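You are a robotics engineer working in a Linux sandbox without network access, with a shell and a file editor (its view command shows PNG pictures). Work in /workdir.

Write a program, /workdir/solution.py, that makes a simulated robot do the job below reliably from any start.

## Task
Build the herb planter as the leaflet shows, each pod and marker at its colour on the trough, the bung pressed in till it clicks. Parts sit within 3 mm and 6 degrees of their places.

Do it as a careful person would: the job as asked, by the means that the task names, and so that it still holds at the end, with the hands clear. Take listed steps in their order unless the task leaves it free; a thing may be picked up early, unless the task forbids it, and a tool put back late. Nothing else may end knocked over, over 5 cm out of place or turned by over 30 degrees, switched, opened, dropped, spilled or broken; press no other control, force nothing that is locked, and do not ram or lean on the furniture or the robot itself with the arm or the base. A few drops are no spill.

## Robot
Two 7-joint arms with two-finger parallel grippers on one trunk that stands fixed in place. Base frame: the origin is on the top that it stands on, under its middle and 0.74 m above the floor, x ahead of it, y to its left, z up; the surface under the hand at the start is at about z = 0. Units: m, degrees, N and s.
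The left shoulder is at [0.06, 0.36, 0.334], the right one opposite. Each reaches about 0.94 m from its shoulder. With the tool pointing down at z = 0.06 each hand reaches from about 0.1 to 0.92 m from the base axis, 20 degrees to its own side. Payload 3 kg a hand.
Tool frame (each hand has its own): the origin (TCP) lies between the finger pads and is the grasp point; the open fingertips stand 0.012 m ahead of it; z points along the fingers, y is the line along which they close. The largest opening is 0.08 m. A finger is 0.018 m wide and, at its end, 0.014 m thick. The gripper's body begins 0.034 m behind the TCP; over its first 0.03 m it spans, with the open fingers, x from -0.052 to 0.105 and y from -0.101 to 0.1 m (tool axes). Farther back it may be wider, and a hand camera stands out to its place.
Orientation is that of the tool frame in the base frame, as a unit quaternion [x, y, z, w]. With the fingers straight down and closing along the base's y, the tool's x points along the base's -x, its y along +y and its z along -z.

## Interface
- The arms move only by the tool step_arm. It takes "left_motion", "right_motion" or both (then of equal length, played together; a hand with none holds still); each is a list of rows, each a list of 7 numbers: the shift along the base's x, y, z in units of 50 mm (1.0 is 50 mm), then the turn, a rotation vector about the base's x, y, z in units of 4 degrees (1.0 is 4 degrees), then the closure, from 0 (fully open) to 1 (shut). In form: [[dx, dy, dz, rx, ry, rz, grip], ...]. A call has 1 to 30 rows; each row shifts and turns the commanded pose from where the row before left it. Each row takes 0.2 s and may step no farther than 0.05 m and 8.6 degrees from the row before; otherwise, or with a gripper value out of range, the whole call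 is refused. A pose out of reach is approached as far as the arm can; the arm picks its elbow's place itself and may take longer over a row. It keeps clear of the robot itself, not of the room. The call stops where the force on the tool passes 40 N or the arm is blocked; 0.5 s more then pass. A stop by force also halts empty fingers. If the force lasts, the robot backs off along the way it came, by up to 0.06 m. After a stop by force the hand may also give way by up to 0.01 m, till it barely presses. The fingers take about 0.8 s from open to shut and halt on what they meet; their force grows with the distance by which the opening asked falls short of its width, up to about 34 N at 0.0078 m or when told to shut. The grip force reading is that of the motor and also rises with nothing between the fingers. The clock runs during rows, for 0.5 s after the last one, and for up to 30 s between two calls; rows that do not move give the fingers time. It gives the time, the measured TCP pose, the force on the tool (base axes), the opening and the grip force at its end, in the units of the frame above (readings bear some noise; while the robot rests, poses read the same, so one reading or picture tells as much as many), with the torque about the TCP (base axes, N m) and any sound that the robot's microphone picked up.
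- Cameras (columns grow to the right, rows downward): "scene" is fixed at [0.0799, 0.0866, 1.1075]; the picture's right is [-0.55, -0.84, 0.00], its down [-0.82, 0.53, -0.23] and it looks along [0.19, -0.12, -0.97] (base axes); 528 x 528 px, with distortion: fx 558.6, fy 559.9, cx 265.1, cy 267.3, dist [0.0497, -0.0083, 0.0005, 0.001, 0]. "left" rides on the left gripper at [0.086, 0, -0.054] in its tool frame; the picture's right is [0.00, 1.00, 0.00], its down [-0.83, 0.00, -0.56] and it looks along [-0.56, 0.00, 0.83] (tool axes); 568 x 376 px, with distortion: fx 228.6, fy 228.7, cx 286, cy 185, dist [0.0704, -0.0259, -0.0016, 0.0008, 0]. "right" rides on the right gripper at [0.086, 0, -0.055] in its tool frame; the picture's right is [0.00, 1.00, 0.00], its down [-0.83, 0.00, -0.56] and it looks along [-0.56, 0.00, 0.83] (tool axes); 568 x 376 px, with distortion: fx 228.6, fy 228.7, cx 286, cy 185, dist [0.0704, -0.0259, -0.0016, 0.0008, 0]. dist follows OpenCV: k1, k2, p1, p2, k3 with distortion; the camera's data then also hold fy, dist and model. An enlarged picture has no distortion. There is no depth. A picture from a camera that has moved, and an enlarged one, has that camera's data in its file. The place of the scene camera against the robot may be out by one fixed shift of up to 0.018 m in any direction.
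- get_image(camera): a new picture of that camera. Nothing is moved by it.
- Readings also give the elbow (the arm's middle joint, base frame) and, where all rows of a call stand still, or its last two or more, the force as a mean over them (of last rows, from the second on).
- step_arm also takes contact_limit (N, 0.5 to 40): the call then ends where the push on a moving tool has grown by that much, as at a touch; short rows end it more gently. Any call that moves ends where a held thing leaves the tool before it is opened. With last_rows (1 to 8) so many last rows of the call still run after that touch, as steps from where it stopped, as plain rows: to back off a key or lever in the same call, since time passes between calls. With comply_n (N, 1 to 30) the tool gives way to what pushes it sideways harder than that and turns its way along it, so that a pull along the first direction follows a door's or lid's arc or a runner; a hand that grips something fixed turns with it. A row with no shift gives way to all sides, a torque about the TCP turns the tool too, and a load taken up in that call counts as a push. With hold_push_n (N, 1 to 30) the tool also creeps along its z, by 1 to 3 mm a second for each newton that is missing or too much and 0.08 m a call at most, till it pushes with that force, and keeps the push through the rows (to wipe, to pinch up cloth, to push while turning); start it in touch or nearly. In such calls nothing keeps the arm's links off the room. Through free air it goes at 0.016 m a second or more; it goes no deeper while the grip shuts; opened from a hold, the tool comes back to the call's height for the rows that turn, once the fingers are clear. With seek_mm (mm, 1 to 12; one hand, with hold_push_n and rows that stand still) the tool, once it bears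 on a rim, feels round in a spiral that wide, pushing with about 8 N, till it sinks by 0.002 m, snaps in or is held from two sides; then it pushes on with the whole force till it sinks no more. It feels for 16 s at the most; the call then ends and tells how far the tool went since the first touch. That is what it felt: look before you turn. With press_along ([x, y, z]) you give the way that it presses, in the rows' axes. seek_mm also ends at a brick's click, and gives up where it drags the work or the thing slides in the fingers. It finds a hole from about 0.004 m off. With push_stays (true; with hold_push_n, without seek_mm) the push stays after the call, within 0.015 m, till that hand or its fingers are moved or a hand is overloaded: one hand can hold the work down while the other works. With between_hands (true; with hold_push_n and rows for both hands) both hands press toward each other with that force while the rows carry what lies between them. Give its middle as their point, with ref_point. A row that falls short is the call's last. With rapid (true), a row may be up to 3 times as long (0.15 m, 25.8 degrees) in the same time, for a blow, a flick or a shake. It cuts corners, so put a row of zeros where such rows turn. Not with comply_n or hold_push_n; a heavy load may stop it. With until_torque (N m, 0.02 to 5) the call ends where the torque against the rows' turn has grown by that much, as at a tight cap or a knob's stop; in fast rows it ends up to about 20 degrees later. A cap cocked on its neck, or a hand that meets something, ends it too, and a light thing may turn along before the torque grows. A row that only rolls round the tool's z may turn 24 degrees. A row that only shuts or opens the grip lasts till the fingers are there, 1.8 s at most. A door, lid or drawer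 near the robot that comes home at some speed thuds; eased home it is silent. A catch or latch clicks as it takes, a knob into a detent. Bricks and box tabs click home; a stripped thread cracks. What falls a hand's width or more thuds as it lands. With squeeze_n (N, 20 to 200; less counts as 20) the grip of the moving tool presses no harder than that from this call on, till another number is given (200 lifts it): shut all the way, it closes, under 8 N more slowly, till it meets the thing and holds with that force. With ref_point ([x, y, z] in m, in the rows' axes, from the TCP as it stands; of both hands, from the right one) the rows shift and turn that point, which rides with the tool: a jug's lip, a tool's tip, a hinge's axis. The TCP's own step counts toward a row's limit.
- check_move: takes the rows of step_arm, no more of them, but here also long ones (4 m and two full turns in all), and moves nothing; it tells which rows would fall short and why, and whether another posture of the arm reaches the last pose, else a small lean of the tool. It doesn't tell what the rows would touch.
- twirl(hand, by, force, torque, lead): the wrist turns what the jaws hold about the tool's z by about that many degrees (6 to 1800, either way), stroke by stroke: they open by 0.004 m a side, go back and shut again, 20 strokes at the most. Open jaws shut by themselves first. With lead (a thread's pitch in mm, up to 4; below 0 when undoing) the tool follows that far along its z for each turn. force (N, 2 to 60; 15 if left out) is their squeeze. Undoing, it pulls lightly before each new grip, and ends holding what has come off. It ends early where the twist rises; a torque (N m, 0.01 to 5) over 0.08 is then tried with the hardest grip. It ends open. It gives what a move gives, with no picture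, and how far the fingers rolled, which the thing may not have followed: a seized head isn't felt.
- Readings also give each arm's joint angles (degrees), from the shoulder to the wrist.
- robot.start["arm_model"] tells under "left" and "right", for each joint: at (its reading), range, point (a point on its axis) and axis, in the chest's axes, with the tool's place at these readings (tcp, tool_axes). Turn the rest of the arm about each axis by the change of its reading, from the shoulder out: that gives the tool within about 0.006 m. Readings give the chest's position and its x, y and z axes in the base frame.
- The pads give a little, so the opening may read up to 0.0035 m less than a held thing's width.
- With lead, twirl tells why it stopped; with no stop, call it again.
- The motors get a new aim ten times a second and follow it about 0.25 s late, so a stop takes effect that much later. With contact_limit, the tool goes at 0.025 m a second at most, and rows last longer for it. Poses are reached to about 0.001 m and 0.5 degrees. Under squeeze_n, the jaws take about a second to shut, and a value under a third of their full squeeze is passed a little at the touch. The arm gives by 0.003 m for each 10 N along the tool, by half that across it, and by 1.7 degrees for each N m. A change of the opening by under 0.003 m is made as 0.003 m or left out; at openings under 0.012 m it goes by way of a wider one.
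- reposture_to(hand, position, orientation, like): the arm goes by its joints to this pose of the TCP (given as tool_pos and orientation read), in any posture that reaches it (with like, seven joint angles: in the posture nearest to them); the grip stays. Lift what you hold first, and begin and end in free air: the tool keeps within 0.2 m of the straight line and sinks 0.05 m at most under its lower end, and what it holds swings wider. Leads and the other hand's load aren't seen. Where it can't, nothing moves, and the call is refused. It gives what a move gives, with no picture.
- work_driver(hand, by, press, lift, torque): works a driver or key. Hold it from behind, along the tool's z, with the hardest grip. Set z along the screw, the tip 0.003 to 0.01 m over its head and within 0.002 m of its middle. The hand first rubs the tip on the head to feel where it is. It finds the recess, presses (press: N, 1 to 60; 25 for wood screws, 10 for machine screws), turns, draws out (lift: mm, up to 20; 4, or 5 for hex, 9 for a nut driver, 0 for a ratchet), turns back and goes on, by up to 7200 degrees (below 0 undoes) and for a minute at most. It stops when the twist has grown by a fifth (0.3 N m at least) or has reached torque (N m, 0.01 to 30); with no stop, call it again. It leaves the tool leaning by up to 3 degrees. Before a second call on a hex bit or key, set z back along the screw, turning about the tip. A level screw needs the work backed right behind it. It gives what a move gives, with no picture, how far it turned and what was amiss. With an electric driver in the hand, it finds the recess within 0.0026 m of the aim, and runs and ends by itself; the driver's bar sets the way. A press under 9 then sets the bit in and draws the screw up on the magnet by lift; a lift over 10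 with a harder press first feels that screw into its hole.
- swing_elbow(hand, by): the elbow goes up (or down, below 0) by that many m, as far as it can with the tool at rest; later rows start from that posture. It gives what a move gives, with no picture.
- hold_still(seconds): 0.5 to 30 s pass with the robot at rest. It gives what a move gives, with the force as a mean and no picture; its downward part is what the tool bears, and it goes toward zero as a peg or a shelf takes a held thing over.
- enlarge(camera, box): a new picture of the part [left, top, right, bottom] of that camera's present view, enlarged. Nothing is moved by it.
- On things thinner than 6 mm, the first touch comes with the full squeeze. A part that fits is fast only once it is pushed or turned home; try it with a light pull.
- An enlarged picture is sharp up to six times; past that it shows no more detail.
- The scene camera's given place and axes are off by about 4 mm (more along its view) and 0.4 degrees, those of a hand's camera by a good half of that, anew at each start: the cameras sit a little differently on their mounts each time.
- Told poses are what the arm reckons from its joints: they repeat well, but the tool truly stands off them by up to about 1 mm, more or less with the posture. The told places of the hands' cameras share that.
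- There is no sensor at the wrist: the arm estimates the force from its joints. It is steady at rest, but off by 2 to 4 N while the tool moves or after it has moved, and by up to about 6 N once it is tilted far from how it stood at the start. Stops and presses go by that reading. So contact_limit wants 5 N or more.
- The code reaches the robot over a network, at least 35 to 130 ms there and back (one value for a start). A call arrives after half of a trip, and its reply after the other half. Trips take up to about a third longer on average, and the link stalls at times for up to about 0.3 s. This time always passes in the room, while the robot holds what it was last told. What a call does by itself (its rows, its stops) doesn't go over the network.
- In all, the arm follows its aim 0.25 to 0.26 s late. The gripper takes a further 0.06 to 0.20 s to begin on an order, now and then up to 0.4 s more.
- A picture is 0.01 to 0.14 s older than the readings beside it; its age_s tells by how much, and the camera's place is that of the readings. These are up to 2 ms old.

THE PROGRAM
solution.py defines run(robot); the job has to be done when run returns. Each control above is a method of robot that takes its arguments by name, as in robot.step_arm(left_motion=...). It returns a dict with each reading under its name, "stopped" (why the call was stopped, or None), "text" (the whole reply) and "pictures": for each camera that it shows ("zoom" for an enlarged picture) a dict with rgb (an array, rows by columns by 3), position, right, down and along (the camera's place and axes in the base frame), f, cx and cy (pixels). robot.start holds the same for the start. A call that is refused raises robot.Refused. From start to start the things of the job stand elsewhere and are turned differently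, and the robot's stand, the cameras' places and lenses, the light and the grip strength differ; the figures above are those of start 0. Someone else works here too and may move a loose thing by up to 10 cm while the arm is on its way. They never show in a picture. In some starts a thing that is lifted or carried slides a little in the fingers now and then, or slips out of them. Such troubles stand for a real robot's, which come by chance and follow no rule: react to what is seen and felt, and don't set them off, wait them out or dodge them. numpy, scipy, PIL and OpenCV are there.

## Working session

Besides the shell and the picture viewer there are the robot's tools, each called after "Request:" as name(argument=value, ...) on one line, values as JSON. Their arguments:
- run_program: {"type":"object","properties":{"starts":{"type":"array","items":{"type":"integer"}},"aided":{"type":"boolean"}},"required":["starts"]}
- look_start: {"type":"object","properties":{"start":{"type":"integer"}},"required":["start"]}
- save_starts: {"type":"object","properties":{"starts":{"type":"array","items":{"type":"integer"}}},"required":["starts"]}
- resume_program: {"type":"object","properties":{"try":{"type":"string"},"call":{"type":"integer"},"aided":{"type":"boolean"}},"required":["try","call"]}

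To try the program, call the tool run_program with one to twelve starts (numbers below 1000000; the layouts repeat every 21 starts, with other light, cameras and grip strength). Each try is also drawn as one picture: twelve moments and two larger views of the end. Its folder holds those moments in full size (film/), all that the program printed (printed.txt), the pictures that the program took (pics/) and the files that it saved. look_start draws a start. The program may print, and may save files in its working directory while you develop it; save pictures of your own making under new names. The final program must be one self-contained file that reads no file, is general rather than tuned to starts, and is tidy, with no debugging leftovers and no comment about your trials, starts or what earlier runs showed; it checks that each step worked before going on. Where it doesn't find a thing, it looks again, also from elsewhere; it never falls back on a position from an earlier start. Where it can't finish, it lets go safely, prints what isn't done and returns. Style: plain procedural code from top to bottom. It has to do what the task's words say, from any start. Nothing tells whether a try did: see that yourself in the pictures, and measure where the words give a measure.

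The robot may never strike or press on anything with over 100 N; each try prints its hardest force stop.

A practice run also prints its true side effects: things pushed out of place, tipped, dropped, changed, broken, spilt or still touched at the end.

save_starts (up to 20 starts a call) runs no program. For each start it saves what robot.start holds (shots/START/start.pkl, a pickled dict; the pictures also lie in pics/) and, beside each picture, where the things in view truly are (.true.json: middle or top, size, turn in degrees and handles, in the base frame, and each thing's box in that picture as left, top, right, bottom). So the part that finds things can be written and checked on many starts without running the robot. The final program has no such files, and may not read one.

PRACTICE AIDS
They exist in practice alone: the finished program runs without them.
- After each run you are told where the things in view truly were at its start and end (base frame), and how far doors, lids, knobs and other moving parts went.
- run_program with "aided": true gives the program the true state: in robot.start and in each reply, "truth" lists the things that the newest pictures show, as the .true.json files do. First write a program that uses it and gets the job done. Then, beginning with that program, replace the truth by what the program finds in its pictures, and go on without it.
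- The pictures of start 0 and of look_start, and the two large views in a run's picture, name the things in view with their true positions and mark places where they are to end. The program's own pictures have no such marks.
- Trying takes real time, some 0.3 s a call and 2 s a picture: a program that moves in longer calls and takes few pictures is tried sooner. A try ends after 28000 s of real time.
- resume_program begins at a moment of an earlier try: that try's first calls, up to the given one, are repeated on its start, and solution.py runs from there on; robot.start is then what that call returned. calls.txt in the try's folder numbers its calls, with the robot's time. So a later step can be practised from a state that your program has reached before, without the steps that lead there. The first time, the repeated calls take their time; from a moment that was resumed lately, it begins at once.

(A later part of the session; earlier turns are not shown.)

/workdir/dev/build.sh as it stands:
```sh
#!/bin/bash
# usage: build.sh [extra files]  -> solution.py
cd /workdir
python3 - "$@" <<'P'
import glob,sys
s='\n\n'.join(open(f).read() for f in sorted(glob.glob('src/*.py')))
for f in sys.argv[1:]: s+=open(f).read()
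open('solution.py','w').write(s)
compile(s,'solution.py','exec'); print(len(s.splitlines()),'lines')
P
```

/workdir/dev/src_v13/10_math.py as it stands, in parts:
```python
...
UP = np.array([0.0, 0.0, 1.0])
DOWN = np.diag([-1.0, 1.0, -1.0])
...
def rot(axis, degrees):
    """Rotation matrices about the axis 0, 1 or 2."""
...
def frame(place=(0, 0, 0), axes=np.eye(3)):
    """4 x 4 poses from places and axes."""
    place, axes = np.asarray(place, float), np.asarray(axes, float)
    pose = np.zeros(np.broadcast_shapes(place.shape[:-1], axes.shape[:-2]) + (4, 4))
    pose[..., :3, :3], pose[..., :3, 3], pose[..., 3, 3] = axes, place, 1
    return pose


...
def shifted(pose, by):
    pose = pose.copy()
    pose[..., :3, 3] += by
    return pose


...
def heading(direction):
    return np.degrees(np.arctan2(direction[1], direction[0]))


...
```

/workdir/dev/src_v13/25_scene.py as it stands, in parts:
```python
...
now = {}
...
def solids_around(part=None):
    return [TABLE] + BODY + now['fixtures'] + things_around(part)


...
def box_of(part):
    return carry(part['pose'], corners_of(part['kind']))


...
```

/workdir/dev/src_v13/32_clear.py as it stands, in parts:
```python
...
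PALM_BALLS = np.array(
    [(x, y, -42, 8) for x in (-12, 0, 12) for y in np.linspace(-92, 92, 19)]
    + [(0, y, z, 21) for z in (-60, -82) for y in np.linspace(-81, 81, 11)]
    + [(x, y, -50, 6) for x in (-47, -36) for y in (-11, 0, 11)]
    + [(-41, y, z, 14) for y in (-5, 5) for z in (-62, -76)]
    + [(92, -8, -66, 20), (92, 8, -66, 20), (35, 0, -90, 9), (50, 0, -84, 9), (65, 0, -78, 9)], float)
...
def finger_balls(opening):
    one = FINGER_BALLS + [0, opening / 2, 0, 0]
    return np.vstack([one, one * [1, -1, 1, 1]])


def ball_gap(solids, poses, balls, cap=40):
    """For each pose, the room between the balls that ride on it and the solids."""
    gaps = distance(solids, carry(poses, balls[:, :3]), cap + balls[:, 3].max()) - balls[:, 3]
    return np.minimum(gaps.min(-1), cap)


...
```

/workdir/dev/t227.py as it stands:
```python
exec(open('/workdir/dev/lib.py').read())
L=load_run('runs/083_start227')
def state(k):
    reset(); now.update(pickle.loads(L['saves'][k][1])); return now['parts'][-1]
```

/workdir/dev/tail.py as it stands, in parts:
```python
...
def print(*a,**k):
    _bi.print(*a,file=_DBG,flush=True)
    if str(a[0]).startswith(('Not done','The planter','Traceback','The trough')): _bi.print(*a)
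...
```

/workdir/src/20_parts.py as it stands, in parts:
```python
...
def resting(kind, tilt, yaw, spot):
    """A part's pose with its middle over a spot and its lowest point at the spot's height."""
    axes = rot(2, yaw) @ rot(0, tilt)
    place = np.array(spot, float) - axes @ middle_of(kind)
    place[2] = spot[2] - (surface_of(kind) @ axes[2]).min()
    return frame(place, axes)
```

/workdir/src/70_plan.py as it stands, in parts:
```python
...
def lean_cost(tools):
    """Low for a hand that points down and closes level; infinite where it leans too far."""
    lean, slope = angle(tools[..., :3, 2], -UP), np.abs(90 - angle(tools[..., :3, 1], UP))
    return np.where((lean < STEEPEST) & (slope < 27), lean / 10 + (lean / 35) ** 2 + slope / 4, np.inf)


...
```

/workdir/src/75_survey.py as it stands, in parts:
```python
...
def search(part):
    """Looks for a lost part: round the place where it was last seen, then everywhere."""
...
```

```bash
cd /workdir && sed -n 60,113p src/25_scene.py; sed -n 1,54p src/70_plan.py
```

```text
def box_of(part):
    return carry(part['pose'], corners_of(part['kind']))


def lose(part, why):
    part.update({'last pose': part['pose'], 'pose': None, 'seat': None, 'searches': 0})
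    raise Setback('the %s %s' % (part['kind'], why))


def support_gap(part, pose):
    """How far a part in this pose floats over what could bear it; negative where it sinks in. In the opening that
    it was bound for, it can be at any height, unless another one sits there by now."""
    if part['bound for'] and all(other is part for other in parts_at(part['bound for'])):
        x, y, z = (pose - seat_pose(part['bound for']))[:3, 3]
        if np.hypot(x, y) < 10 and -4 < z < depth_of(part['kind']) and tilt_of(pose) < 30:
            return 0
    bearers = [TABLE] + BODY + placed(now['mat'], GROUND) + leaflet_solids() + things_around(part)
    cores = [at[:3, 3] for _, at, _ in solids_of(part['kind'])]
    return distance(bearers, carry(pose, np.vstack([surface_of(part['kind']), cores])), 30).min()


def settled(part):
    """The pose in which a part that has been let go comes to rest."""
    kind, pose = part['kind'], part['pose']
    tilt = nearest_rest(kind, tilt_of(pose))
    axes = tip_onto(pose[:3, 2], rot(2, heading(pose[:3, 2])) @ rot(1, tilt) @ UP) @ pose[:3, :3]
    rest = frame(carry(pose, middle_of(kind)) - axes @ middle_of(kind), axes)
    return shifted(rest, -UP * support_gap(part, rest))


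def seat_pose(step):
    return now['trough'] @ frame([*step['place'], SEAT_HEIGHTS[family(step['kind'])][0]])


def sits_at(step, pose):
    """Whether a part in this pose has both of its ends at a step's seat, as nearly as the cameras can tell."""
    kind, on_seat = step['kind'], inverse(seat_pose(step)) @ pose
    ends = np.outer([0, 1], [0, 0, corners_of(kind)[-1, 2]]) if is_round(kind) else corners_of(kind)
    misses = [np.linalg.norm(carry(on_seat, ends @ rot(2, half_turn)) - ends, axis=1) for half_turn in (0, 180)]
    return tilt_of(on_seat) < 5 and any(miss.mean() < 3.5 and miss.max() < 6 for miss in misses)


def load_balls(kind, in_hand):
    points = carry(in_hand, surface_of(kind, 11.0))
    return np.hstack([points, np.full((len(points), 1), 2.0)])


def set_trough(pose):
    """Notes the trough's pose; the parts that sit on it go along."""
    for part in now['parts']:
        if part['seat'] is not None:
            part['pose'] = pose @ inverse(now['trough']) @ part['pose']
    now['trough'] = pose
# ---------------------------------------------------------------- choosing how to hold a part

# For each kind: the point between the pads, the width there, how far ahead of the TCP it lies, and a cost.
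GRIPS = {
    'plate': [((x, 0, 8), 23.2, 6, 0) for x in (-33, 33)],
    'basket': [((0, 0, 51), 52, 9.5, 0), ((0, 0, 35), 41, 4, 4), ((0, 0, 12), 36.5, 4, 12)],
    'pod': [((0, 0, 57), 34.6, 8.5, 0), ((0, 0, 48), 34.6, 4, 3), ((0, 0, 14), 30, 4, 12)],
    'dome': [((0, 0, 48), 16, 7, 0), ((0, 0, 22), 59, 4, 5)],
    'marker': [((0, 0, 36), 34, 3, 0), ((0, 0, 25), 34, 3, 8)],
    'bung': [((0, 0, 15), 27.5, 6, 0)],
    'tube': [((0, 0, z), 19.6, 3, cost) for z, cost in ((74, 0), (42, 12), (12, 14))],
    'float': [((0, 0, 93), 12.5, 5, 0), ((0, 0, 50), 5, 5, 14), ((0, 0, 11), 13, 5, 12)],
    'post': [((0, 0, z), 14, 4, cost) for z, cost in ((145, 0), (100, 1), (55, 12), (15, 14))],
    'bar': [((x, 0, 6.5), 32, 6, 0) for x in (-120, 120)],
}
ENDWISE_GRIPS = {'marker': [((0, 0, 23), 45.6, 11, 20)]}
TIGHT_GRIPS = {'bung': [((0, 0, 11), 27.5, 6, 0), ((0, 0, 4), 21.2, 9, 0)]}
SPARE_OPENING = 10.0
STEEPEST = 61.0
EASY, HARD = 12, 36
HEIGHTS = np.array([0, 6, 14, 25, 40, 55, 70, 85, 100, 120, 145, 175, 210.0])


def turns_of(kind):
    """The turns about its axis after which a part is the same as before."""
    return frame(axes=rot(2, np.arange(0, 360, 15) if is_round(kind) else [0]))


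def own_gap(kind, tools, opening):
    """The room between the hand, at some poses in a part's frame, and that part. Fingers go into the plate's holes."""
    balls = PALM_BALLS if kind == 'plate' else np.vstack([PALM_BALLS, finger_balls(opening)])
    return ball_gap(solids_of(kind), tools, balls, 3)


@lru_cache(None)
def holds_of(kind):
    """The ways to hold a part: the tool's pose in the part's frame, the width and a cost."""
    holds = []
    tilts = {'plate': [0], 'bar': [0, -10, 10, -20, 20]}.get(kind, np.arange(-180, 180, 7.5))
    spins = [0] if is_round(kind) else [0, 180] if kind == 'bar' else [90, 270]
    grips = [(grip, rot(2, spin)) for grip in GRIPS[family(kind)] for spin in spins]
    grips += [(grip, rot(0, roll)) for grip in ENDWISE_GRIPS.get(family(kind), []) for roll in (-90, 90)]
    for (point, width, depth, cost), across in grips:
        for tilt in tilts:
            for side, ahead in [(side, ahead) for side in (0, -5, 5) for ahead in {depth, (depth + 11) / 2, 11}]:
                axes = across @ rot(1, tilt) @ DOWN
                tool = frame(point - axes @ [side, 0, ahead], axes)
                blind = kind == 'bar' and point[0] * axes[0, 0] < 0
                if not blind and own_gap(kind, tool, width + 7) > 2:
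                    holds.append({'tool': tool, 'width': width, 'leeway': max(0, 6 - ahead),
                                  'cost': cost + abs(side) / 2.5 + (ahead - depth) / 2})
    return holds
```

```bash
cd /workdir && python3 dev/mkresume.py runs/083_start227 bar && dev/build.sh dev/tail.py dev/resume.py && grep -n "bar" runs/083_start227/debug.txt | head -20
```

```text
1016.2 ['538', '1019.2', 's', 'enlarge'] ['539', '1021.8', 's', 'step_arm']
2605 lines
3:    plate 0.69 | basket 0.53 | basket 0.52 | basket 0.47 | green pod 0.47 | purple pod 0.52 | yellow pod 0.64 | dome 0.67 t19 | dome 0.54 | dome 0.54 | green marker 0.67 | purple marker 0.67 | yellow marker 0.63 | bung 0.44 t63 | tube 0.45 | float 0.76 | post 0.86 | post 0.75 | bar 0.83
273:[1016 171] == bar: left cost 9 lean 0 yaw 89 at [ 475. -152.   49.    0.  -91.]  (0s)
279:Setback: the bar has slipped out of the fingers.
300:[1053 183] search bar [ 455.01 -157.54  178.15]
301:[1080 189]   examine bar [ 432. -157.   26.   90.   90.] 0.62 -> (array([ 434., -160.,   22.,   16.,  -90.]), '0.52')
304:Setback: the bar cannot be taken as it seems to lie.
305:[1080 189] search bar [ 433.68 -159.6    22.07]
306:[1107 195]   examine bar [ 432. -169.   26.   90.   90.] 0.63 -> (array([ 435., -169.,   18.,   16.,  -90.]), '0.49')
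309:Setback: the bar cannot be taken as it seems to lie.
310:[1107 195] search bar [ 434.82 -168.7    18.02]
311:[1132 201]   examine bar [ 432. -168.   26.   90.   90.] 0.65 -> (array([ 435., -168.,   17.,   16.,  -90.]), '0.49')
314:Setback: the bar cannot be taken as it seems to lie.
315:[1132 201] search bar [ 434.99 -167.84   16.86]
316:[1158 207]   examine bar [ 433. -169.   26.   90.   90.] 0.62 -> (array([ 433., -167.,   24.,   16.,  -90.]), '0.48')
319:Setback: the bar cannot be taken as it seems to lie.
320:[1158 207] search bar [ 433.49 -167.4    23.82]
321:[1185 213]   examine bar [ 432. -157.   26.   89.   90.] 0.71 -> (array([ 432., -158.,   26.,   90.,   90.]), '0.53')
324:Setback: the bar cannot be taken as it seems to lie.
325:[1185 213] search bar [ 432.35 -157.55   26.04]
326:[1211 219]   examine bar [ 432. -157.   26.   91.   90.] 0.66 -> (array([ 434., -160.,   22.,   16.,  -90.]), '0.53')
```

```bash
cd /workdir && sed -n 273,301p runs/083_start227/debug.txt | cut -c1-200; python3 dev/mkresume.py runs/083_start227 bar 1 && dev/build.sh dev/tail.py dev/resume.py
```

```text
[1016 171] == bar: left cost 9 lean 0 yaw 89 at [ 475. -152.   49.    0.  -91.]  (0s)
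[1026 172]    refit 0.63 (was 0.83) [-0.18  0.32 -0.23] tilt 0.1 free 0.63/0.5
[1031 173]    refit 0.59 (was 0.83) [-0.04 -0.16 -0.37] tilt 0.2 free 0.59/0.4
[1041 173]    held 31.7 [ 0.55 -0.23 -0.03 -0.24 -0.15 -0.08]
[1042 173]      stopped: stopped (left hand): the held thing left the tool {'stopped (left hand)': 'the held thing left the tool; the commanded pose is now the measured one'}
[1044 173] LOOK OVER ('dome', 'marker', 'float', 'post') [458.85  49.09 243.83]
Setback: the bar has slipped out of the fingers.
[1046 174]    trough 0.72 [-0.64 -0.17 -0.2  -0.09]
[1046 174]    confirm 0.67 [-0.24  0.05  0.34  0.05 -0.44  0.  ] 
[1046 175]    trough 0.66 [ 0.01 -0.02 -0.13 -0.04]
[1046 175]    confirm 0.71 [-0.45  0.58  0.53  0.03 -0.3   0.  ] 
[1046 176]    trough 0.64 [-0.    0.   -0.01 -0.02]
[1046 176]    confirm 0.76 [-0.7   0.61  0.68  0.18 -0.51  0.  ] 
[1046 177]    trough 0.73 [ 0.11  0.05 -0.02  0.03]
[1046 177]    confirm 0.68 [ 0.54  0.33 -0.4   0.33 -0.13 -0.16] 
[1046 178]    trough 0.74 [ 0.01  0.07  0.05 -0.02]
[1046 178]    confirm 0.66 [0.04 0.66 0.17 0.16 0.05 0.17] 
[1046 179]    trough 0.73 [-0.    0.09  0.08  0.03]
[1046 179]    confirm 0.76 [ 0.17  0.16  0.06 -0.2  -0.43  0.09] 
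[1046 180]    trough 0.81 [0. 0. 0. 0.]
[1046 180]    confirm 0.90 [-0.22  0.53 -0.56  0.49 -0.44  0.  ] 
[1046 181]    trough 0.73 [0. 0. 0. 0.]
[1046 181]    confirm 0.00 [0. 0. 0. 0. 0. 0.] 
[1053 182]    trough 0.72 [ 0.52  2.27 -2.13 -0.09]
[1053 182]    confirm 0.86 [-0.07 -0.29  0.18 -0.12 -0.24  0.  ] 
[1053 183]    trough 0.67 [-0.19 -2.15  2.28  0.11]
[1053 183]    confirm 0.83 [-0.02 -0.04 -0.1   0.13 -0.09  0.  ] 
[1053 183] search bar [ 455.01 -157.54  178.15]
[1080 189]   examine bar [ 432. -157.   26.   90.   90.] 0.62 -> (array([ 434., -160.,   22.,   16.,  -90.]), '0.52')
1053.7 ['563', '1054.1', 's', 'enlarge'] ['564', '1056.4', 's', 'reposture_to']
2605 lines
```

Request:
resume_program(try="083_start227", call=563)

```text
start 227: the program ran to its end; ended at 3451 s after 729 calls; force stops 0; side effects: none; picture: runs/085_start227/film.png
truly, at the start (base frame, m): herb planter trough middle [0.358, -0.148, 0.041], turned -91.0 degrees; pot plate middle [0.244, -0.146, 0.018], turned -91.0 degrees; pot basket middle [0.259, -0.381, 0.038], turned -91.0 degrees; seedling dome middle [0.256, -0.51, 0.037], turned 43.0 degrees; basil pod middle [0.389, 0.048, 0.042], turned -10.0 degrees; basil marker middle [0.311, 0.143, 0.034], turned -91.0 degrees; pot basket middle [0.351, -0.383, 0.038], turned -91.0 degrees; seedling dome middle [0.349, -0.478, 0.037], turned -91.0 degrees; thyme pod middle [0.453, 0.069, 0.042], turned 147.0 degrees; thyme marker middle [0.366, 0.141, 0.034], turned -91.0 degrees; pot basket middle [0.443, -0.385, 0.038], turned -91.0 degrees; seedling dome middle [0.512, -0.472, 0.035], turned -25.0 degrees; chives pod middle [0.27, 0.079, 0.042], turned -91.0 degrees; chives marker middle [0.256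, 0.144, 0.034], turned -91.0 degrees; gauge tube middle [0.272, 0.209, 0.052], turned -91.0 degrees; level float middle [0.337, 0.207, 0.06], turned -91.0 degrees
truly, at the end (base frame, m): herb planter trough middle [0.357, -0.148, 0.041], turned -91.0 degrees; pot plate middle [0.366, -0.149, 0.074], turned -91.0 degrees; pot basket middle [0.364, -0.214, 0.063], turned -16.0 degrees; seedling dome middle [0.364, -0.214, 0.108], turned 93.0 degrees; basil pod middle [0.367, -0.083, 0.071], turned -6.0 degrees; basil marker middle [0.32, -0.081, 0.079], turned -91.0 degrees; pot basket middle [0.366, -0.149, 0.063], turned -41.0 degrees; seedling dome middle [0.366, -0.148, 0.108], turned -36.0 degrees; thyme pod middle [0.365, -0.148, 0.071], turned 89.0 degrees; thyme marker middle [0.319, -0.148, 0.079], turned -91.0 degrees; pot basket middle [0.367, -0.083, 0.063], turned -17.0 degrees; seedling dome middle [0.367, -0.082, 0.108], turned 6.0 degrees; chives pod middle [0.364, -0.213, 0.071], turned -158.0 degrees; chives marker middle [0.317, -0.213, 0.079], turned -91.0 degrees; gauge tube middle [0.325, -0.269, 0.06], turned -14.0 degrees; level float middle [0.325, -0.268, 0.068], turned 152.0 degrees
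Not done: bar.
```

```bash
cd /workdir && wc -l runs/085_start227/debug.txt && head -70 runs/085_start227/debug.txt | cut -c1-220; tail -5 runs/085_start227/debug.txt | cut -c1-200
```

```text
92 runs/085_start227/debug.txt
[1054   0] search bar [ 455.01 -157.54  178.15]
[1103   6]   examine bar [ 676. -426.   64.   18.   91.] 0.36 -> False
[1141   8]   examine bar [ 653. -467.   80.   20.   82.] 0.32 -> False
[1354  38]   found False
[1354  38] search bar [ 455.01 -157.54  178.15]
[1431  44]   examine bar [ 676. -458.   62.   20.   91.] 0.33 -> False
[1641  74]   found False
Setback: the bar is nowhere to be seen.
[1641  74] search bar [ 455.01 -157.54  178.15]
[1720  80]   examine bar [ 676. -460.   63.   19.   91.] 0.33 -> False
[1886 100]   examine bar [ 425. -156.   26.   87.  -92.] 0.50 -> (array([ 425., -156.,   26.,   88.,  -92.]), '0.50')
[1886 100]   found (array([ 425.38, -156.1 ,   26.  ,   87.74,  -91.67]), '0.50')
[1886 100] == NO PLAN
Setback: the bar cannot be taken as it seems to lie.
[1886 100] search bar [ 425.38 -156.1    26.  ]
[1931 106]   examine bar [ 413. -156.   27.   91.   88.] 0.62 -> (array([ 413., -154.,   28.,   91.,   88.]), '0.49')
[1931 106]   found (array([ 412.85, -154.24,   27.72,   90.91,   88.32]), '0.49')
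[1931 106] == NO PLAN
Setback: the bar cannot be taken as it seems to lie.
[1931 106] search bar [ 412.85 -154.24   27.72]
[2011 116]   examine bar [ 240.  229.   22.   42. -180.] 0.31 -> False
[2107 126]   examine bar [704. 192.  13.  31.  93.] 0.32 -> False
[2191 134]   examine bar [ 426. -157.   26.   90.  -92.] 0.51 -> (array([ 413., -156.,   26.,   90.,   88.]), '0.51')
[2191 134]   found (array([ 413.18, -155.93,   26.36,   90.21,   88.29]), '0.51')
[2191 134] == NO PLAN
Setback: the bar cannot be taken as it seems to lie.
[2191 134] search bar [ 413.18 -155.93   26.36]
[2234 140]   examine bar [ 413. -156.   27.   91.   88.] 0.59 -> (array([ 413., -157.,   27.,   91.,   88.]), '0.58')
[2234 140]   found (array([ 412.58, -157.22,   26.65,   91.01,   88.34]), '0.58')
[2234 140] == NO PLAN
Setback: the bar cannot be taken as it seems to lie.
[2234 140] search bar [ 412.58 -157.22   26.65]
[2414 164]   examine bar [ 413. -156.   26.   90.   88.] 0.48 -> (array([ 413., -156.,   26.,   90.,   88.]), '0.49')
[2414 164]   found (array([ 413.05, -155.81,   26.46,   90.06,   88.28]), '0.49')
[2414 164] == NO PLAN
Setback: the bar cannot be taken as it seems to lie.
[2414 164] search bar [ 413.05 -155.81   26.46]
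[2594 188]   examine bar [ 426. -156.   27.   90.  -92.] 0.51 -> (array([ 413., -156.,   27.,   90.,   88.]), '0.52')
[2594 188]   found (array([ 413.04, -155.79,   26.62,   90.32,   88.31]), '0.52')
[2594 188] == NO PLAN
Setback: the bar cannot be taken as it seems to lie.
[2594 188] search bar [ 413.04 -155.79   26.62]
[2773 212]   examine bar [ 413. -156.   26.   90.   88.] 0.44 -> (array([ 413., -156.,   26.,   90.,   88.]), '0.52')
[2773 212]   found (array([ 413.19, -155.92,   26.46,   90.05,   88.3 ]), '0.52')
[2773 212] == NO PLAN
Setback: the bar cannot be taken as it seems to lie.
[2773 212] search bar [ 413.19 -155.92   26.46]
[2816 218]   examine bar [ 426. -156.   26.   89.  -92.] 0.63 -> (array([ 426., -157.,   27.,   89.,  -92.]), '0.56')
[2816 218]   found (array([ 425.61, -157.22,   26.5 ,   88.85,  -91.67]), '0.56')
[2816 218] == NO PLAN
Setback: the bar cannot be taken as it seems to lie.
[2816 218] search bar [ 425.61 -157.22   26.5 ]
[2944 235]    margins [(7, [-220.0, 0.0, 775.0])] own 14
[2947 236]   examine bar [208. 462.  12.  42. 179.] 0.29 -> False
[2986 238]   examine bar [ 276.  445.   29.   42. -175.] 0.39 -> False
[3052 246]   examine bar [182. 464.  11.  43. 180.] 0.41 -> False
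[3098 248]   examine bar [ 413. -156.   27.   91.   88.] 0.53 -> (array([ 413., -156.,   26.,   90.,   88.]), '0.53')
[3098 248]   found (array([ 413.18, -155.84,   26.27,   89.97,   88.31]), '0.53')
[3098 248] == NO PLAN
Setback: the bar cannot be taken as it seems to lie.
[3098 248] search bar [ 413.18 -155.84   26.27]
[3144 254]   examine bar [ 413. -155.   27.   91.   88.] 0.64 -> (array([ 413., -157.,   26.,   91.,   88.]), '0.60')
[3144 254]   found (array([ 412.66, -156.69,   26.48,   90.94,   88.33]), '0.60')
[3144 254] == NO PLAN
Setback: the bar cannot be taken as it seems to lie.
[3144 254] search bar [ 412.66 -156.69   26.48]
[3174 260]   examine bar [ 413. -156.   27.   90.   88.] 0.59 -> (array([ 413., -157.,   27.,   91.,   88.]), '0.57')
[3174 260]   found (array([ 412.61, -156.87,   26.64,   90.98,   88.33]), '0.57')
[3174 260] == NO PLAN
Setback: the bar cannot be taken as it seems to lie.
[3440 302]   found (array([ 412.43, -156.81,   26.6 ,   90.99,   88.34]), '0.60')
[3440 302] == NO PLAN
Setback: the bar cannot be taken as it seems to lie.
Not done: bar.
cpu 2306
```

View /workdir/runs/085_start227/film.png

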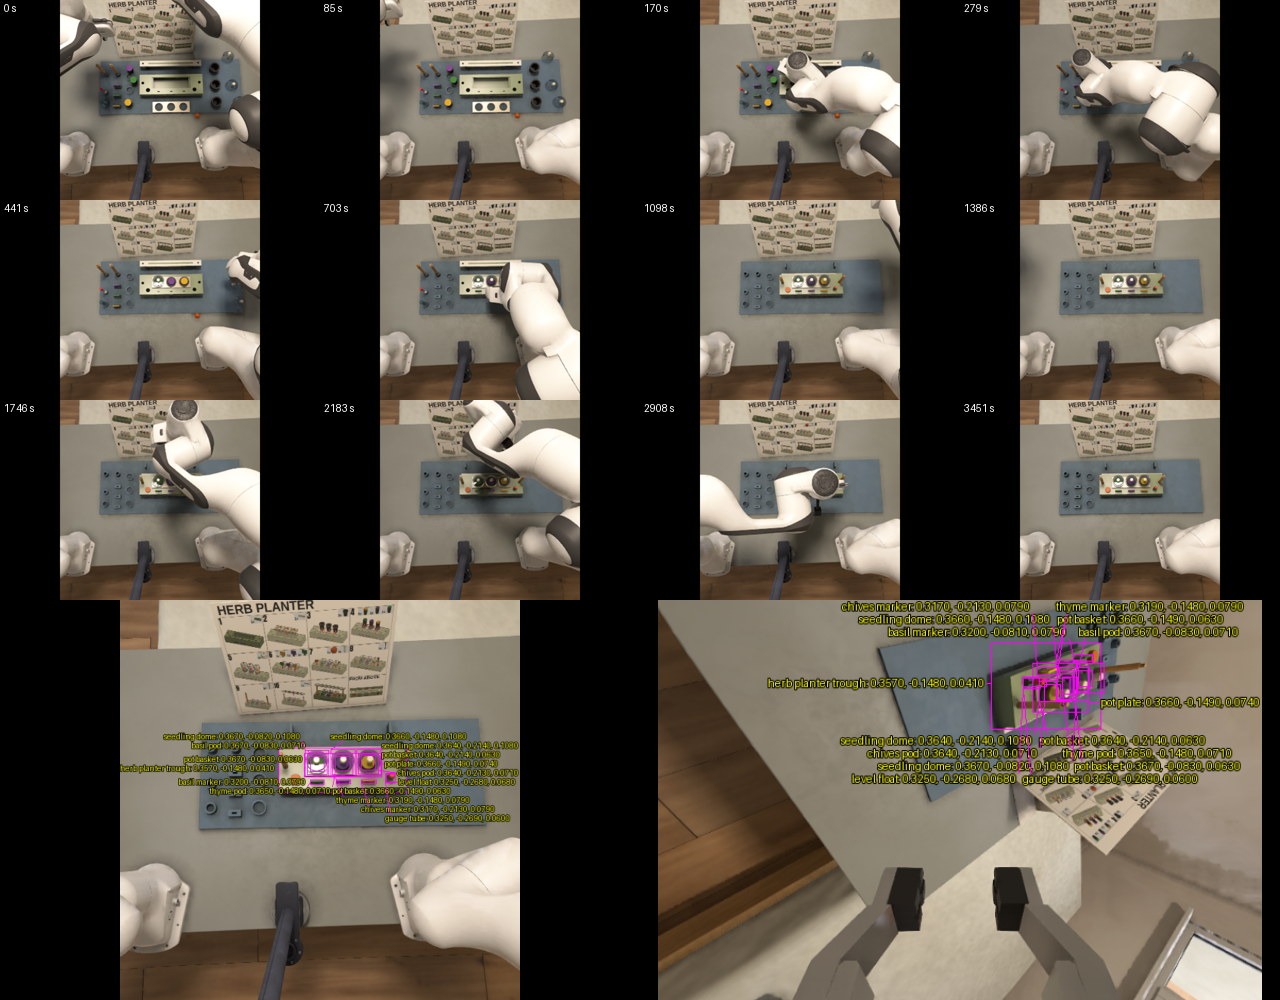

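```bash
cd /workdir && python3 - <<'P'
import glob,os,re,collections
n=0; c=collections.Counter(); 
for d in sorted(glob.glob('runs/*')):
    f=d+'/debug.txt' if os.path.exists(d+'/debug.txt') else d+'/printed.txt'
    if not os.path.exists(f): continue
    s=open(f).read()
    if 'planter is built' not in s and 'Not done' not in s: continue
    inj='INJECTED' in s
    n+=not inj
    sl=re.findall(r'the (?:\w+ )?(\w+) has slipped',s)
    if not inj: c.update(sl)
    k=s.count('cannot be taken as it seems')
    if 'bar' in sl or k: print(d,'INJ' if inj else '','bar slips',sl.count('bar'),'noplan',k,'built' if 'planter is built' in s else re.search(r'Not done.*',s).group(0)[:40])
print(n,c)
P
ls -ld --time-style=full-iso runs/07[78]_* runs/083_* | awk '{print $7,$9}' | cut -c1-8,19- | sort | sed -n '1p;12p;13p;18p;19p;30p'
```

```text
runs/029_start8  bar slips 1 noplan 0 built
runs/030_start15  bar slips 0 noplan 1 Not done: tube, float, post, post, bar.
runs/030_start2  bar slips 0 noplan 2 Not done: tube, float, post, post, bar.
runs/032_start21  bar slips 2 noplan 0 built
runs/032_start22  bar slips 1 noplan 0 built
runs/033_start34  bar slips 0 noplan 1 built
runs/033_start40  bar slips 1 noplan 0 built
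runs/061_start302 INJ bar slips 0 noplan 9 Not done: green marker, purple marker, y
runs/061_start304 INJ bar slips 0 noplan 15 Not done: yellow marker, bung, tube, flo
runs/061_start305 INJ bar slips 0 noplan 11 Not done: tube, float, post, post, bar.
runs/061_start307 INJ bar slips 0 noplan 15 Not done: dome, green marker, purple mar
runs/062_start174  bar slips 1 noplan 0 built
runs/072_start321 INJ bar slips 0 noplan 1 Not done: dome, dome, green marker, purp
runs/075_start184  bar slips 1 noplan 0 built
runs/075_start193  bar slips 0 noplan 13 Not done: bung, tube, float, post, post,
runs/082_start212  bar slips 0 noplan 1 built
runs/083_start227  bar slips 1 noplan 15 Not done: bar.
runs/085_start227  bar slips 0 noplan 15 Not done: bar.
201 Counter({'basket': 20, 'dome': 11, 'bar': 8, 'bung': 6, 'marker': 5, 'post': 5, 'tube': 3, 'plate': 1, 'pod': 1})
07:54:33 runs/077_start183
07:54:34 runs/078_start210
07:54:34 runs/078_start211
07:54:34 runs/078_start217
09:25:26 runs/083_start226
09:35:18 runs/083_start227
```

```bash
cd /workdir && sed -n 1,75p src/32_clear.py; sed -n 1,110p src/40_move.py
```

```text
# ---------------------------------------------------------------- keeping clear

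MARGIN = 14

# Balls (x, y, z, radius) that fill the right arm's links, in the frames of link_frames. The left arm mirrors it.
LINK_BALLS = [
    [(0, 0, -170, 83), (0, 0, -130, 62), (0, -35, -65, 62), (0, -65, 0, 64), (0, 0, 0, 64), (0, 65, 0, 64)],
    [(0, 35, 65, 62), (0, 0, 125, 62), (0, 0, 185, 62), (20, 0, 240, 62), (55, 35, 285, 58), (82, 55, 316, 60)],
    [(0, -55, 0, 60), (-40, -35, 40, 58), (-82, 0, 100, 60), (-82, 0, 160, 60)],
    [(0, 45, -180, 48), (0, 80, -130, 35), (0, 88, -80, 38), (0, 82, 0, 52), (0, 30, 0, 54)],
    [(0, 0, 0, 52), (-10, -22, 0, 44), (-44, 0, 0, 48), (-88, 0, -35, 48), (-88, 0, 10, 48), (-88, 0, 55, 46)],
    [(0, 0, -135, 46), (0, -70, -125, 28), (0, 60, -112, 14), (0, 88, -105, 16)],
]
BALL_LINK = np.concatenate([[link] * len(balls) for link, balls in enumerate(LINK_BALLS)])
BALL_RADII = np.concatenate(LINK_BALLS)[:, 3]
PALM_BALLS = np.array(
    [(x, y, -42, 8) for x in (-12, 0, 12) for y in np.linspace(-92, 92, 19)]
    + [(0, y, z, 21) for z in (-60, -82) for y in np.linspace(-81, 81, 11)]
    + [(x, y, -50, 6) for x in (-47, -36) for y in (-11, 0, 11)]
    + [(-41, y, z, 14) for y in (-5, 5) for z in (-62, -76)]
    + [(92, -8, -66, 20), (92, 8, -66, 20), (35, 0, -90, 9), (50, 0, -84, 9), (65, 0, -78, 9)], float)
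FINGER_BALLS = np.array(
    [(x, y, 9, 3) for x in (-4, 0, 4) for y in (3, 7, 11.5)]
    + [(x, y, z, 3) for x in (-6.5, 0, 6.5) for y in (3, 11.5) for z in (6, 0, -5)]
    + [(x, y, z, 4) for x in (-7, 0, 7) for y, z in ((15, -12), (21, -20), (22, -28))]
    + [(x, y, z, 4) for x in (-7, 7) for y, z in ((12, -13), (17, -24))], float)
HULL_BALLS = np.array([(0, y, z, 25) for z in (-57, -84) for y in np.linspace(-78, 78, 5)]
                      + [(92, 0, -66, 26), (-41, -11, -62, 18), (-41, 11, -62, 18)]
                      + [(0, y, z, 11) for y in (-22, 22) for z in (2, -22)], float)


def finger_balls(opening):
    one = FINGER_BALLS + [0, opening / 2, 0, 0]
    return np.vstack([one, one * [1, -1, 1, 1]])


def ball_gap(solids, poses, balls, cap=40):
    """For each pose, the room between the balls that ride on it and the solids."""
    gaps = distance(solids, carry(poses, balls[:, :3]), cap + balls[:, 3].max()) - balls[:, 3]
    return np.minimum(gaps.min(-1), cap)


def arm_balls(hand, joints):
    frames, mirror = link_frames(hand, joints), [1, SIGNS[hand][0], 1]
    centres = [carry(at, np.array(balls, float)[:, :3] * mirror) for at, balls in zip(frames, LINK_BALLS)]
    return np.concatenate(centres, -2), frames[-1]


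def pair_gap(centres, radii, others, other_radii):
    apart = np.linalg.norm(centres[..., :, None, :] - others[..., None, :, :], axis=-1)
    return (apart - radii[:, None] - other_radii).min((-1, -2))


def self_gap(hand, joints, other_joints, load=None):
    """For each posture, the room between the arm and the rest of the robot, less what the robot insists on."""
    centres, tools = arm_balls(hand, joints)
    others, other_tool = arm_balls(OTHER[hand], other_joints)
    others = np.vstack([others, carry(other_tool, HULL_BALLS[:, :3])])
    other_radii = np.concatenate([BALL_RADII, HULL_BALLS[:, 3] + 25])
    hull = HULL_BALLS if load is None else np.vstack([HULL_BALLS, load[::max(1, len(load) // 24)]])
    ends = np.concatenate([centres[:, BALL_LINK > 2], carry(tools, hull[:, :3])], 1)
    end_radii = np.concatenate([BALL_RADII[BALL_LINK > 2], hull[:, 3]])
    middle = (BALL_LINK == 1) | (BALL_LINK == 2)
    trunk = np.arange(len(BALL_LINK)) < 8
    return np.min([(distance(BODY, ends, 140) - end_radii).min(-1) - 4, pair_gap(ends, end_radii, others, other_radii),
                   pair_gap(centres[:, middle], BALL_RADII[middle], others, other_radii) - 15,
                   pair_gap(ends, end_radii, centres[:, trunk], BALL_RADII[trunk])], 0) - 12


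def link_gap(hand, joints, solids):
    """For each posture, the room between the arm's moving links and some solids."""
    moving = BALL_LINK > 0
    return (distance(solids, arm_balls(hand, joints)[0][:, moving], 110) - BALL_RADII[moving]).min(-1)


# ---------------------------------------------------------------- moving

def note(reply):
    if 'left_tool_pos' in reply:
        now['readings'] = reply
        now['seen tool'] = {}
        now['heard'] += str(reply.get('heard', ''))
    return reply


def reading(hand, name):
    return np.array(now['readings'][hand + '_' + name], float)


def joints_of(hand):
    return reading(hand, 'joint angles')


def opening_of(hand):
    return 1000 * float(reading(hand, 'opening'))


def tool_of(hand):
    """The tool's pose; a picture taken since the last move tells it more finely than the readings."""
    if hand in now['seen tool']:
        return now['seen tool'][hand]
    return frame(1000 * reading(hand, 'tool_pos') + now['tool offset'][hand],
                 Rotation.from_quat(reading(hand, 'orientation')).as_matrix())


def aim_of(hand):
    """The commanded pose, round which the tool scatters by some tenths of a mm and up to half a degree."""
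    return shifted(now['aim'][hand], now['tool offset'][hand])


def follow_slide(hand):
    """Reckons with a part that has slid down until the fingers have closed on a thinner piece of it."""
    part, tool = now['held'][hand], tool_of(hand)
    poses = shifted(np.tile(part['pose'], (60, 1, 1)), -np.arange(60.0)[:, None] * UP)
    pose = poses[np.argmax(own_gap(part['kind'], inverse(poses) @ tool, opening_of(hand) + 3.5) > 0)]
    in_hand = inverse(tool) @ pose
    part.update({'pose': pose, 'in hand': in_hand, 'gripped': in_hand, 'width': opening_of(hand)})
    raise Setback('the %s has slid down in the fingers' % part['kind'])


def check_held(hand, stopped):
    """Makes sure by the opening that a hand still has its part, if any. What has fallen near the trough may have
    knocked the parts that stand out of it, so these have to be checked again."""
    part = now['held'][hand]
    if part is None:
        return
    narrowest = part['width'] - (2 if part['width'] < 16 else part['width'] / 2)
    if 'left the tool' in (stopped or '') or opening_of(hand) < narrowest:
        note(now['robot'].hold_still(seconds=1.5))
    part['pose'] = tool_of(hand) @ part['in hand']
    if opening_of(hand) >= narrowest:
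        return
    if opening_of(hand) > 2:
        follow_slide(hand)
    now['held'][hand] = None
    if distance(placed(now['trough'], TROUGH_WALLS), box_of(part) * [1, 1, 0]).min() < 40:
        doubt(STANDING)
    lose(part, 'has slipped out of the fingers')


def play(hand, rows, **options):
    """Runs rows of shifts and turns and keeps track of the commanded pose; gives the reason for a stop."""
    rows = np.array(rows, float)
    rows[:, :3] = np.diff(rows[:, :3].cumsum(0).round(1), axis=0, prepend=0)
    for batch in np.split(rows, range(30, len(rows), 30)):
        motion = [[*(row[:3] / 50).tolist(), *(row[3:] / 4).tolist(), now['closure'][hand]] for row in batch]
        stopped = note(now['robot'].step_arm(**{hand + '_motion': motion}, **options))['stopped']
        path = [now['aim'][hand]]
        for step in np.repeat(batch / 8, 8, axis=0):
            path.append(frame(path[-1][:3, 3] + step[:3], turn(step[3:]) @ path[-1][:3, :3]))
        reached = shifted(tool_of(hand), -now['tool offset'][hand])
        nearest = min(path, key=lambda pose: np.linalg.norm((pose - reached)[:3, 3]))
        gave_way = 'measured' in (stopped or '') or 'hold_push_n' in options
        astray = gave_way or np.linalg.norm((nearest - reached)[:3, 3]) > 2
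        now['aim'][hand] = reached if astray else nearest if stopped else path[-1]
        check_held(hand, stopped)
        if stopped:
            return stopped
    return None


def rows_to(start, end, stride):
    step = np.concatenate([end[:3, 3] - start[:3, 3], turn_between(start, end)])
    count = int(np.ceil(max(1, np.linalg.norm(step[:3]) / stride, np.linalg.norm(step[3:]) / 5)))
    return [step / count] * count


def set_jaws(hand, opening, **options):
    now['closure'][hand] = float(np.clip(1 - opening / 80, 0, 1))
    return play(hand, [np.zeros(6)] * (5 if opening else 7), **options)


def scene_for(hand, other=None):
    """What a moving arm has to reckon with."""
    part = now['held'][hand]
    load = None if part is None else load_balls(part['kind'], part['in hand'])
    balls = [PALM_BALLS, finger_balls(opening_of(hand))]
    return {'solids': solids_around(part) + FENCE + haunts(), 'load': load,
            'other': joints_of(OTHER[hand]) if other is None else other,
            'balls': np.vstack(balls + ([] if load is None else [load]))}


def glide(hand, tools):
    """Takes the tool through some poses by rows."""
    stops = [now['aim'][hand], *tools]
```

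```bash
cd /workdir && export OMP_NUM_THREADS=1 OPENBLAS_NUM_THREADS=1 && cat > dev/t227c.py <<'P'
exec(open('/workdir/dev/t227.py').read())
bar=state(-1)
balls=np.vstack([PALM_BALLS,finger_balls(0)])
for tilt,u,v in ((90,8,62),(90,0,59.5),(90,0,70),(0,0,69),(0,0,85),(0,0,-72),(90,0,-62)):
    bar['pose']=now['mat']@resting('bar',tilt,0,[u,v,10]); t=time.time()
    solids=solids_around(bar); top=np.append(box_of(bar).mean(0)[:2],box_of(bar)[:,2].max())
    opts=list(product((0,180),(-8,8),range(-45,46,15),(0,25,50),range(0,360,45)))
    out=[]
    for end,side,roll,lean,spin in opts:
        level=frame(top,rot(2,heading(bar['pose'][:3,0])+end))
        tool=level@frame([186,side,-6],rot(0,roll)@rot(1,lean)@rot(2,spin)@DOWN)@frame(-10*UP)
        if lean_cost(tool)==np.inf: continue
        g=ball_gap(solids,np.array([shifted(tool,-s*level[:3,0]) for s in (0,15,30,45)]),balls,10)
        if g.min()>1: out.append((round(float(g.min()),1),end,side,roll,lean,spin))
    print((tilt,u,v),len(out),sorted(out)[::-1][:8],'%.1fs'%(time.time()-t))
P
python3 dev/t227c.py; sed -n 1,95p src/65_find.py
```

```text
(90, 8, 62) 29 [(9.3, 0, 8, -15, 0, 270), (9.1, 180, -8, 15, 0, 90), (8.9, 0, 8, -45, 25, 90), (8.3, 0, 8, -30, 25, 270), (7.9, 0, 8, -15, 25, 270), (7.5, 0, 8, -30, 0, 270), (6.4, 0, 8, 0, 25, 270), (6.4, 0, 8, 0, 25, 90)] 0.6s
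(90, 0, 59.5) 25 [(8.4, 0, 8, -30, 0, 270), (6.8, 0, 8, -15, 0, 270), (6.6, 180, -8, 15, 0, 90), (6.4, 0, 8, -45, 25, 90), (5.8, 0, 8, -30, 25, 270), (5.4, 0, 8, -15, 25, 270), (5.3, 180, -8, 15, 25, 90), (2.9, 180, -8, 30, 0, 315)] 0.6s
(90, 0, 70) 41 [(10.0, 180, -8, 30, 50, 315), (10.0, 180, -8, 15, 0, 90), (10.0, 0, 8, -15, 25, 270), (10.0, 0, 8, -15, 0, 270), (10.0, 0, 8, -30, 50, 45), (9.2, 0, 8, 0, 25, 270), (9.0, 180, -8, 0, 25, 90), (8.4, 0, 8, -15, 25, 225)] 0.6s
(0, 0, 69) 5 [(4.7, 180, -8, 15, 0, 90), (3.9, 0, 8, -15, 0, 270), (2.6, 180, -8, 15, 25, 135), (1.8, 0, -8, -30, 0, 270), (1.7, 0, 8, -15, 25, 225)] 0.6s
(0, 0, 85) 5 [(4.7, 180, 8, 15, 0, 90), (3.9, 0, -8, -15, 0, 270), (2.6, 180, 8, 15, 25, 135), (1.7, 0, -8, -15, 25, 225), (1.1, 180, -8, 0, 25, 135)] 0.5s
(0, 0, -72) 16 [(3.9, 0, -8, 15, 0, 90), (3.6, 180, -8, -30, 0, 270), (3.1, 180, 8, -15, 0, 270), (3.1, 180, -8, -30, 0, 90), (2.9, 180, 8, -30, 0, 270), (2.9, 180, 8, -30, 0, 90), (2.8, 0, 8, 30, 0, 90), (2.6, 180, 8, -15, 25, 225)] 0.6s
(90, 0, -62) 36 [(10.0, 180, 8, -30, 0, 270), (10.0, 180, 8, -45, 0, 90), (10.0, 0, -8, 45, 0, 270), (10.0, 0, -8, 30, 0, 90), (9.4, 180, 8, -15, 0, 270), (9.0, 180, 8, -30, 0, 90), (8.9, 0, -8, 45, 25, 270), (8.9, 0, -8, 30, 0, 270)] 0.6s
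# ---------------------------------------------------------------- finding things

SURE, LIKELY = 0.4, 0.27
CELL = 3.0
AREA = np.array([[40.0, -720], [680, 500]])


def telling_colours(kind):
    """The colour that gives a part away, then its others that show well."""
    faint = ('mark',) if kind == 'bar' else ('mark', 'clear', 'glass', 'white')
    return list(dict.fromkeys(colour for colour, _ in PIECES[kind] if colour not in faint))


def colour_volume(views, colours, height):
    """For each cell of the space over the table, the share of the views that show one of these colours there."""
    size = tuple(int(n) for n in (AREA[1] - AREA[0]) / CELL)
    levels = np.arange(0, height + 2 * CELL, 2 * CELL)
    sums = np.zeros((len(levels), size[1], size[0], 2), np.float32)
    for view in views:
        like = np.max([colour_map(view, colour) for colour in colours], 0)
        layers = np.dstack([like, np.ones_like(like)]).astype(np.float32)
        lens = np.array([[view['f'], 0, view['centre'][0]], [0, view['f'], view['centre'][1]], [0, 0, 1]])
        mapping = lens @ inverse(camera_of(view))[:3]
        x, y = np.meshgrid(np.arange(size[0], dtype=np.float32), np.arange(size[1], dtype=np.float32))
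        for level, z in enumerate(levels):
            plane = mapping @ np.array([[CELL, 0, AREA[0, 0]], [0, CELL, AREA[0, 1]], [0, 0, z], [0, 0, 1]])
            ahead = np.float32(plane[2, 0]) * x + np.float32(plane[2, 1]) * y + np.float32(plane[2, 2]) > 60
            warped = cv2.warpPerspective(layers, plane, size, flags=cv2.INTER_LINEAR | cv2.WARP_INVERSE_MAP)
            sums[level] += warped * ahead[..., None]
    return sums[..., 0] / (sums[..., 1] + 0.3)


def volume_at(volume, points):
    cells = np.rint((points - [*AREA[0], 0]) / [CELL, CELL, 2 * CELL]).astype(int)
    x, y, z = (np.clip(cells[..., k], 0, volume.shape[2 - k] - 1) for k in range(3))
    return volume[z, y, x]


@lru_cache(None)
def probes_of(kind):
    """Points inside the telling piece of a part, inside the whole of it, and just outside it."""
    colours = telling_colours(kind)
    low, high = corners_of(kind)[[0, -1]]
    cloud = np.random.default_rng(2).uniform(low - 8, high + 8, (30000, 3))
    depth = [distance([solid for colour, solid in PIECES[kind] if colour in some], cloud)
             for some in (colours[:1], colours)]
    openings = [(shape, at, size + [0, 0, 20]) for colour, (shape, at, size) in PIECES[kind] if colour == 'mark']
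    if kind == 'plate':
        depth = [np.maximum(d, -distance(openings, cloud)) for d in depth]
    inner = [cloud[d < 0.3 * d.min()][:30] for d in depth]
    return inner[0], inner[1], cloud[(depth[1] > 4) & (depth[1] < 7)][:50]


def seeds_in(volume, height):
    """Places on the table over which a volume is strongest at a height, where no known thing accounts for that."""
    level = volume[min(int(round(height / (2 * CELL))), len(volume) - 1)]
    cells = np.argwhere(level > 0.2)
    if not len(cells):
        return np.zeros((0, 3))
    seeds = np.pad(cells[:, ::-1] * CELL + AREA[0], ((0, 0), (0, 1)))
    shares = level[tuple(cells.T)] * (distance(BODY + things_around(), seeds + height * UP, 5) > 0)
    return seeds[shares > max(0.2, 0.4 * shares.max())]


def varied(kind, found, anchor, count):
    """The best of some guesses, none twice and with a share for each tilt. One that cuts into a thing counts less."""
    clouds = carry(np.array([pose for _, _, pose in found]), surface_of(kind, 11.0))
    free = distance(things_around() + leaflet_solids(), clouds, 5).min(1) > -5
    chosen = []
    for k in np.argsort(np.where(free, -1, -0.5) * [score for score, _, _ in found]):
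        score, tilt, pose = found[k]
        alike = [np.linalg.norm(carry(at, anchor) - carry(pose, anchor)) for _, other, at in chosen if other == tilt]
        if score > 0.08 and min(alike, default=np.inf) > 25 and (len(chosen) < count or len(alike) < count / 2):
            chosen.append(found[k])
    return chosen


def guesses(views, kind, floors, count):
    """Resting poses of a kind of part that the colours in the views speak for, best first."""
    colours = telling_colours(kind)
    height = max(floors) + min(span_of(kind), 170 if is_round(kind) else 72)
    telling = colour_volume(views, colours[:1], height)
    whole = telling if len(colours) == 1 else colour_volume(views, colours, height)
    key, inner, outer = probes_of(kind)
    anchor = key[np.argmin(np.linalg.norm(key - key.mean(0), axis=1))]
    found = []
    for floor in floors:
        for tilt in RESTS[family(kind)]:
            upright = is_round(kind) and tilt in (0, 180)
            yaws = [0] if upright else np.arange(0, 360, min(20, 800 / span_of(kind)))
            rest = resting(kind, tilt, 0, [0, 0, floor])
            seeds = seeds_in(telling, carry(rest, anchor)[2])
            seeds = seeds[::1 + len(seeds) // (6000 if upright else 1200)]
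            for yaw in yaws if len(seeds) else []:
                pose = frame(axes=rot(2, yaw)) @ rest
```

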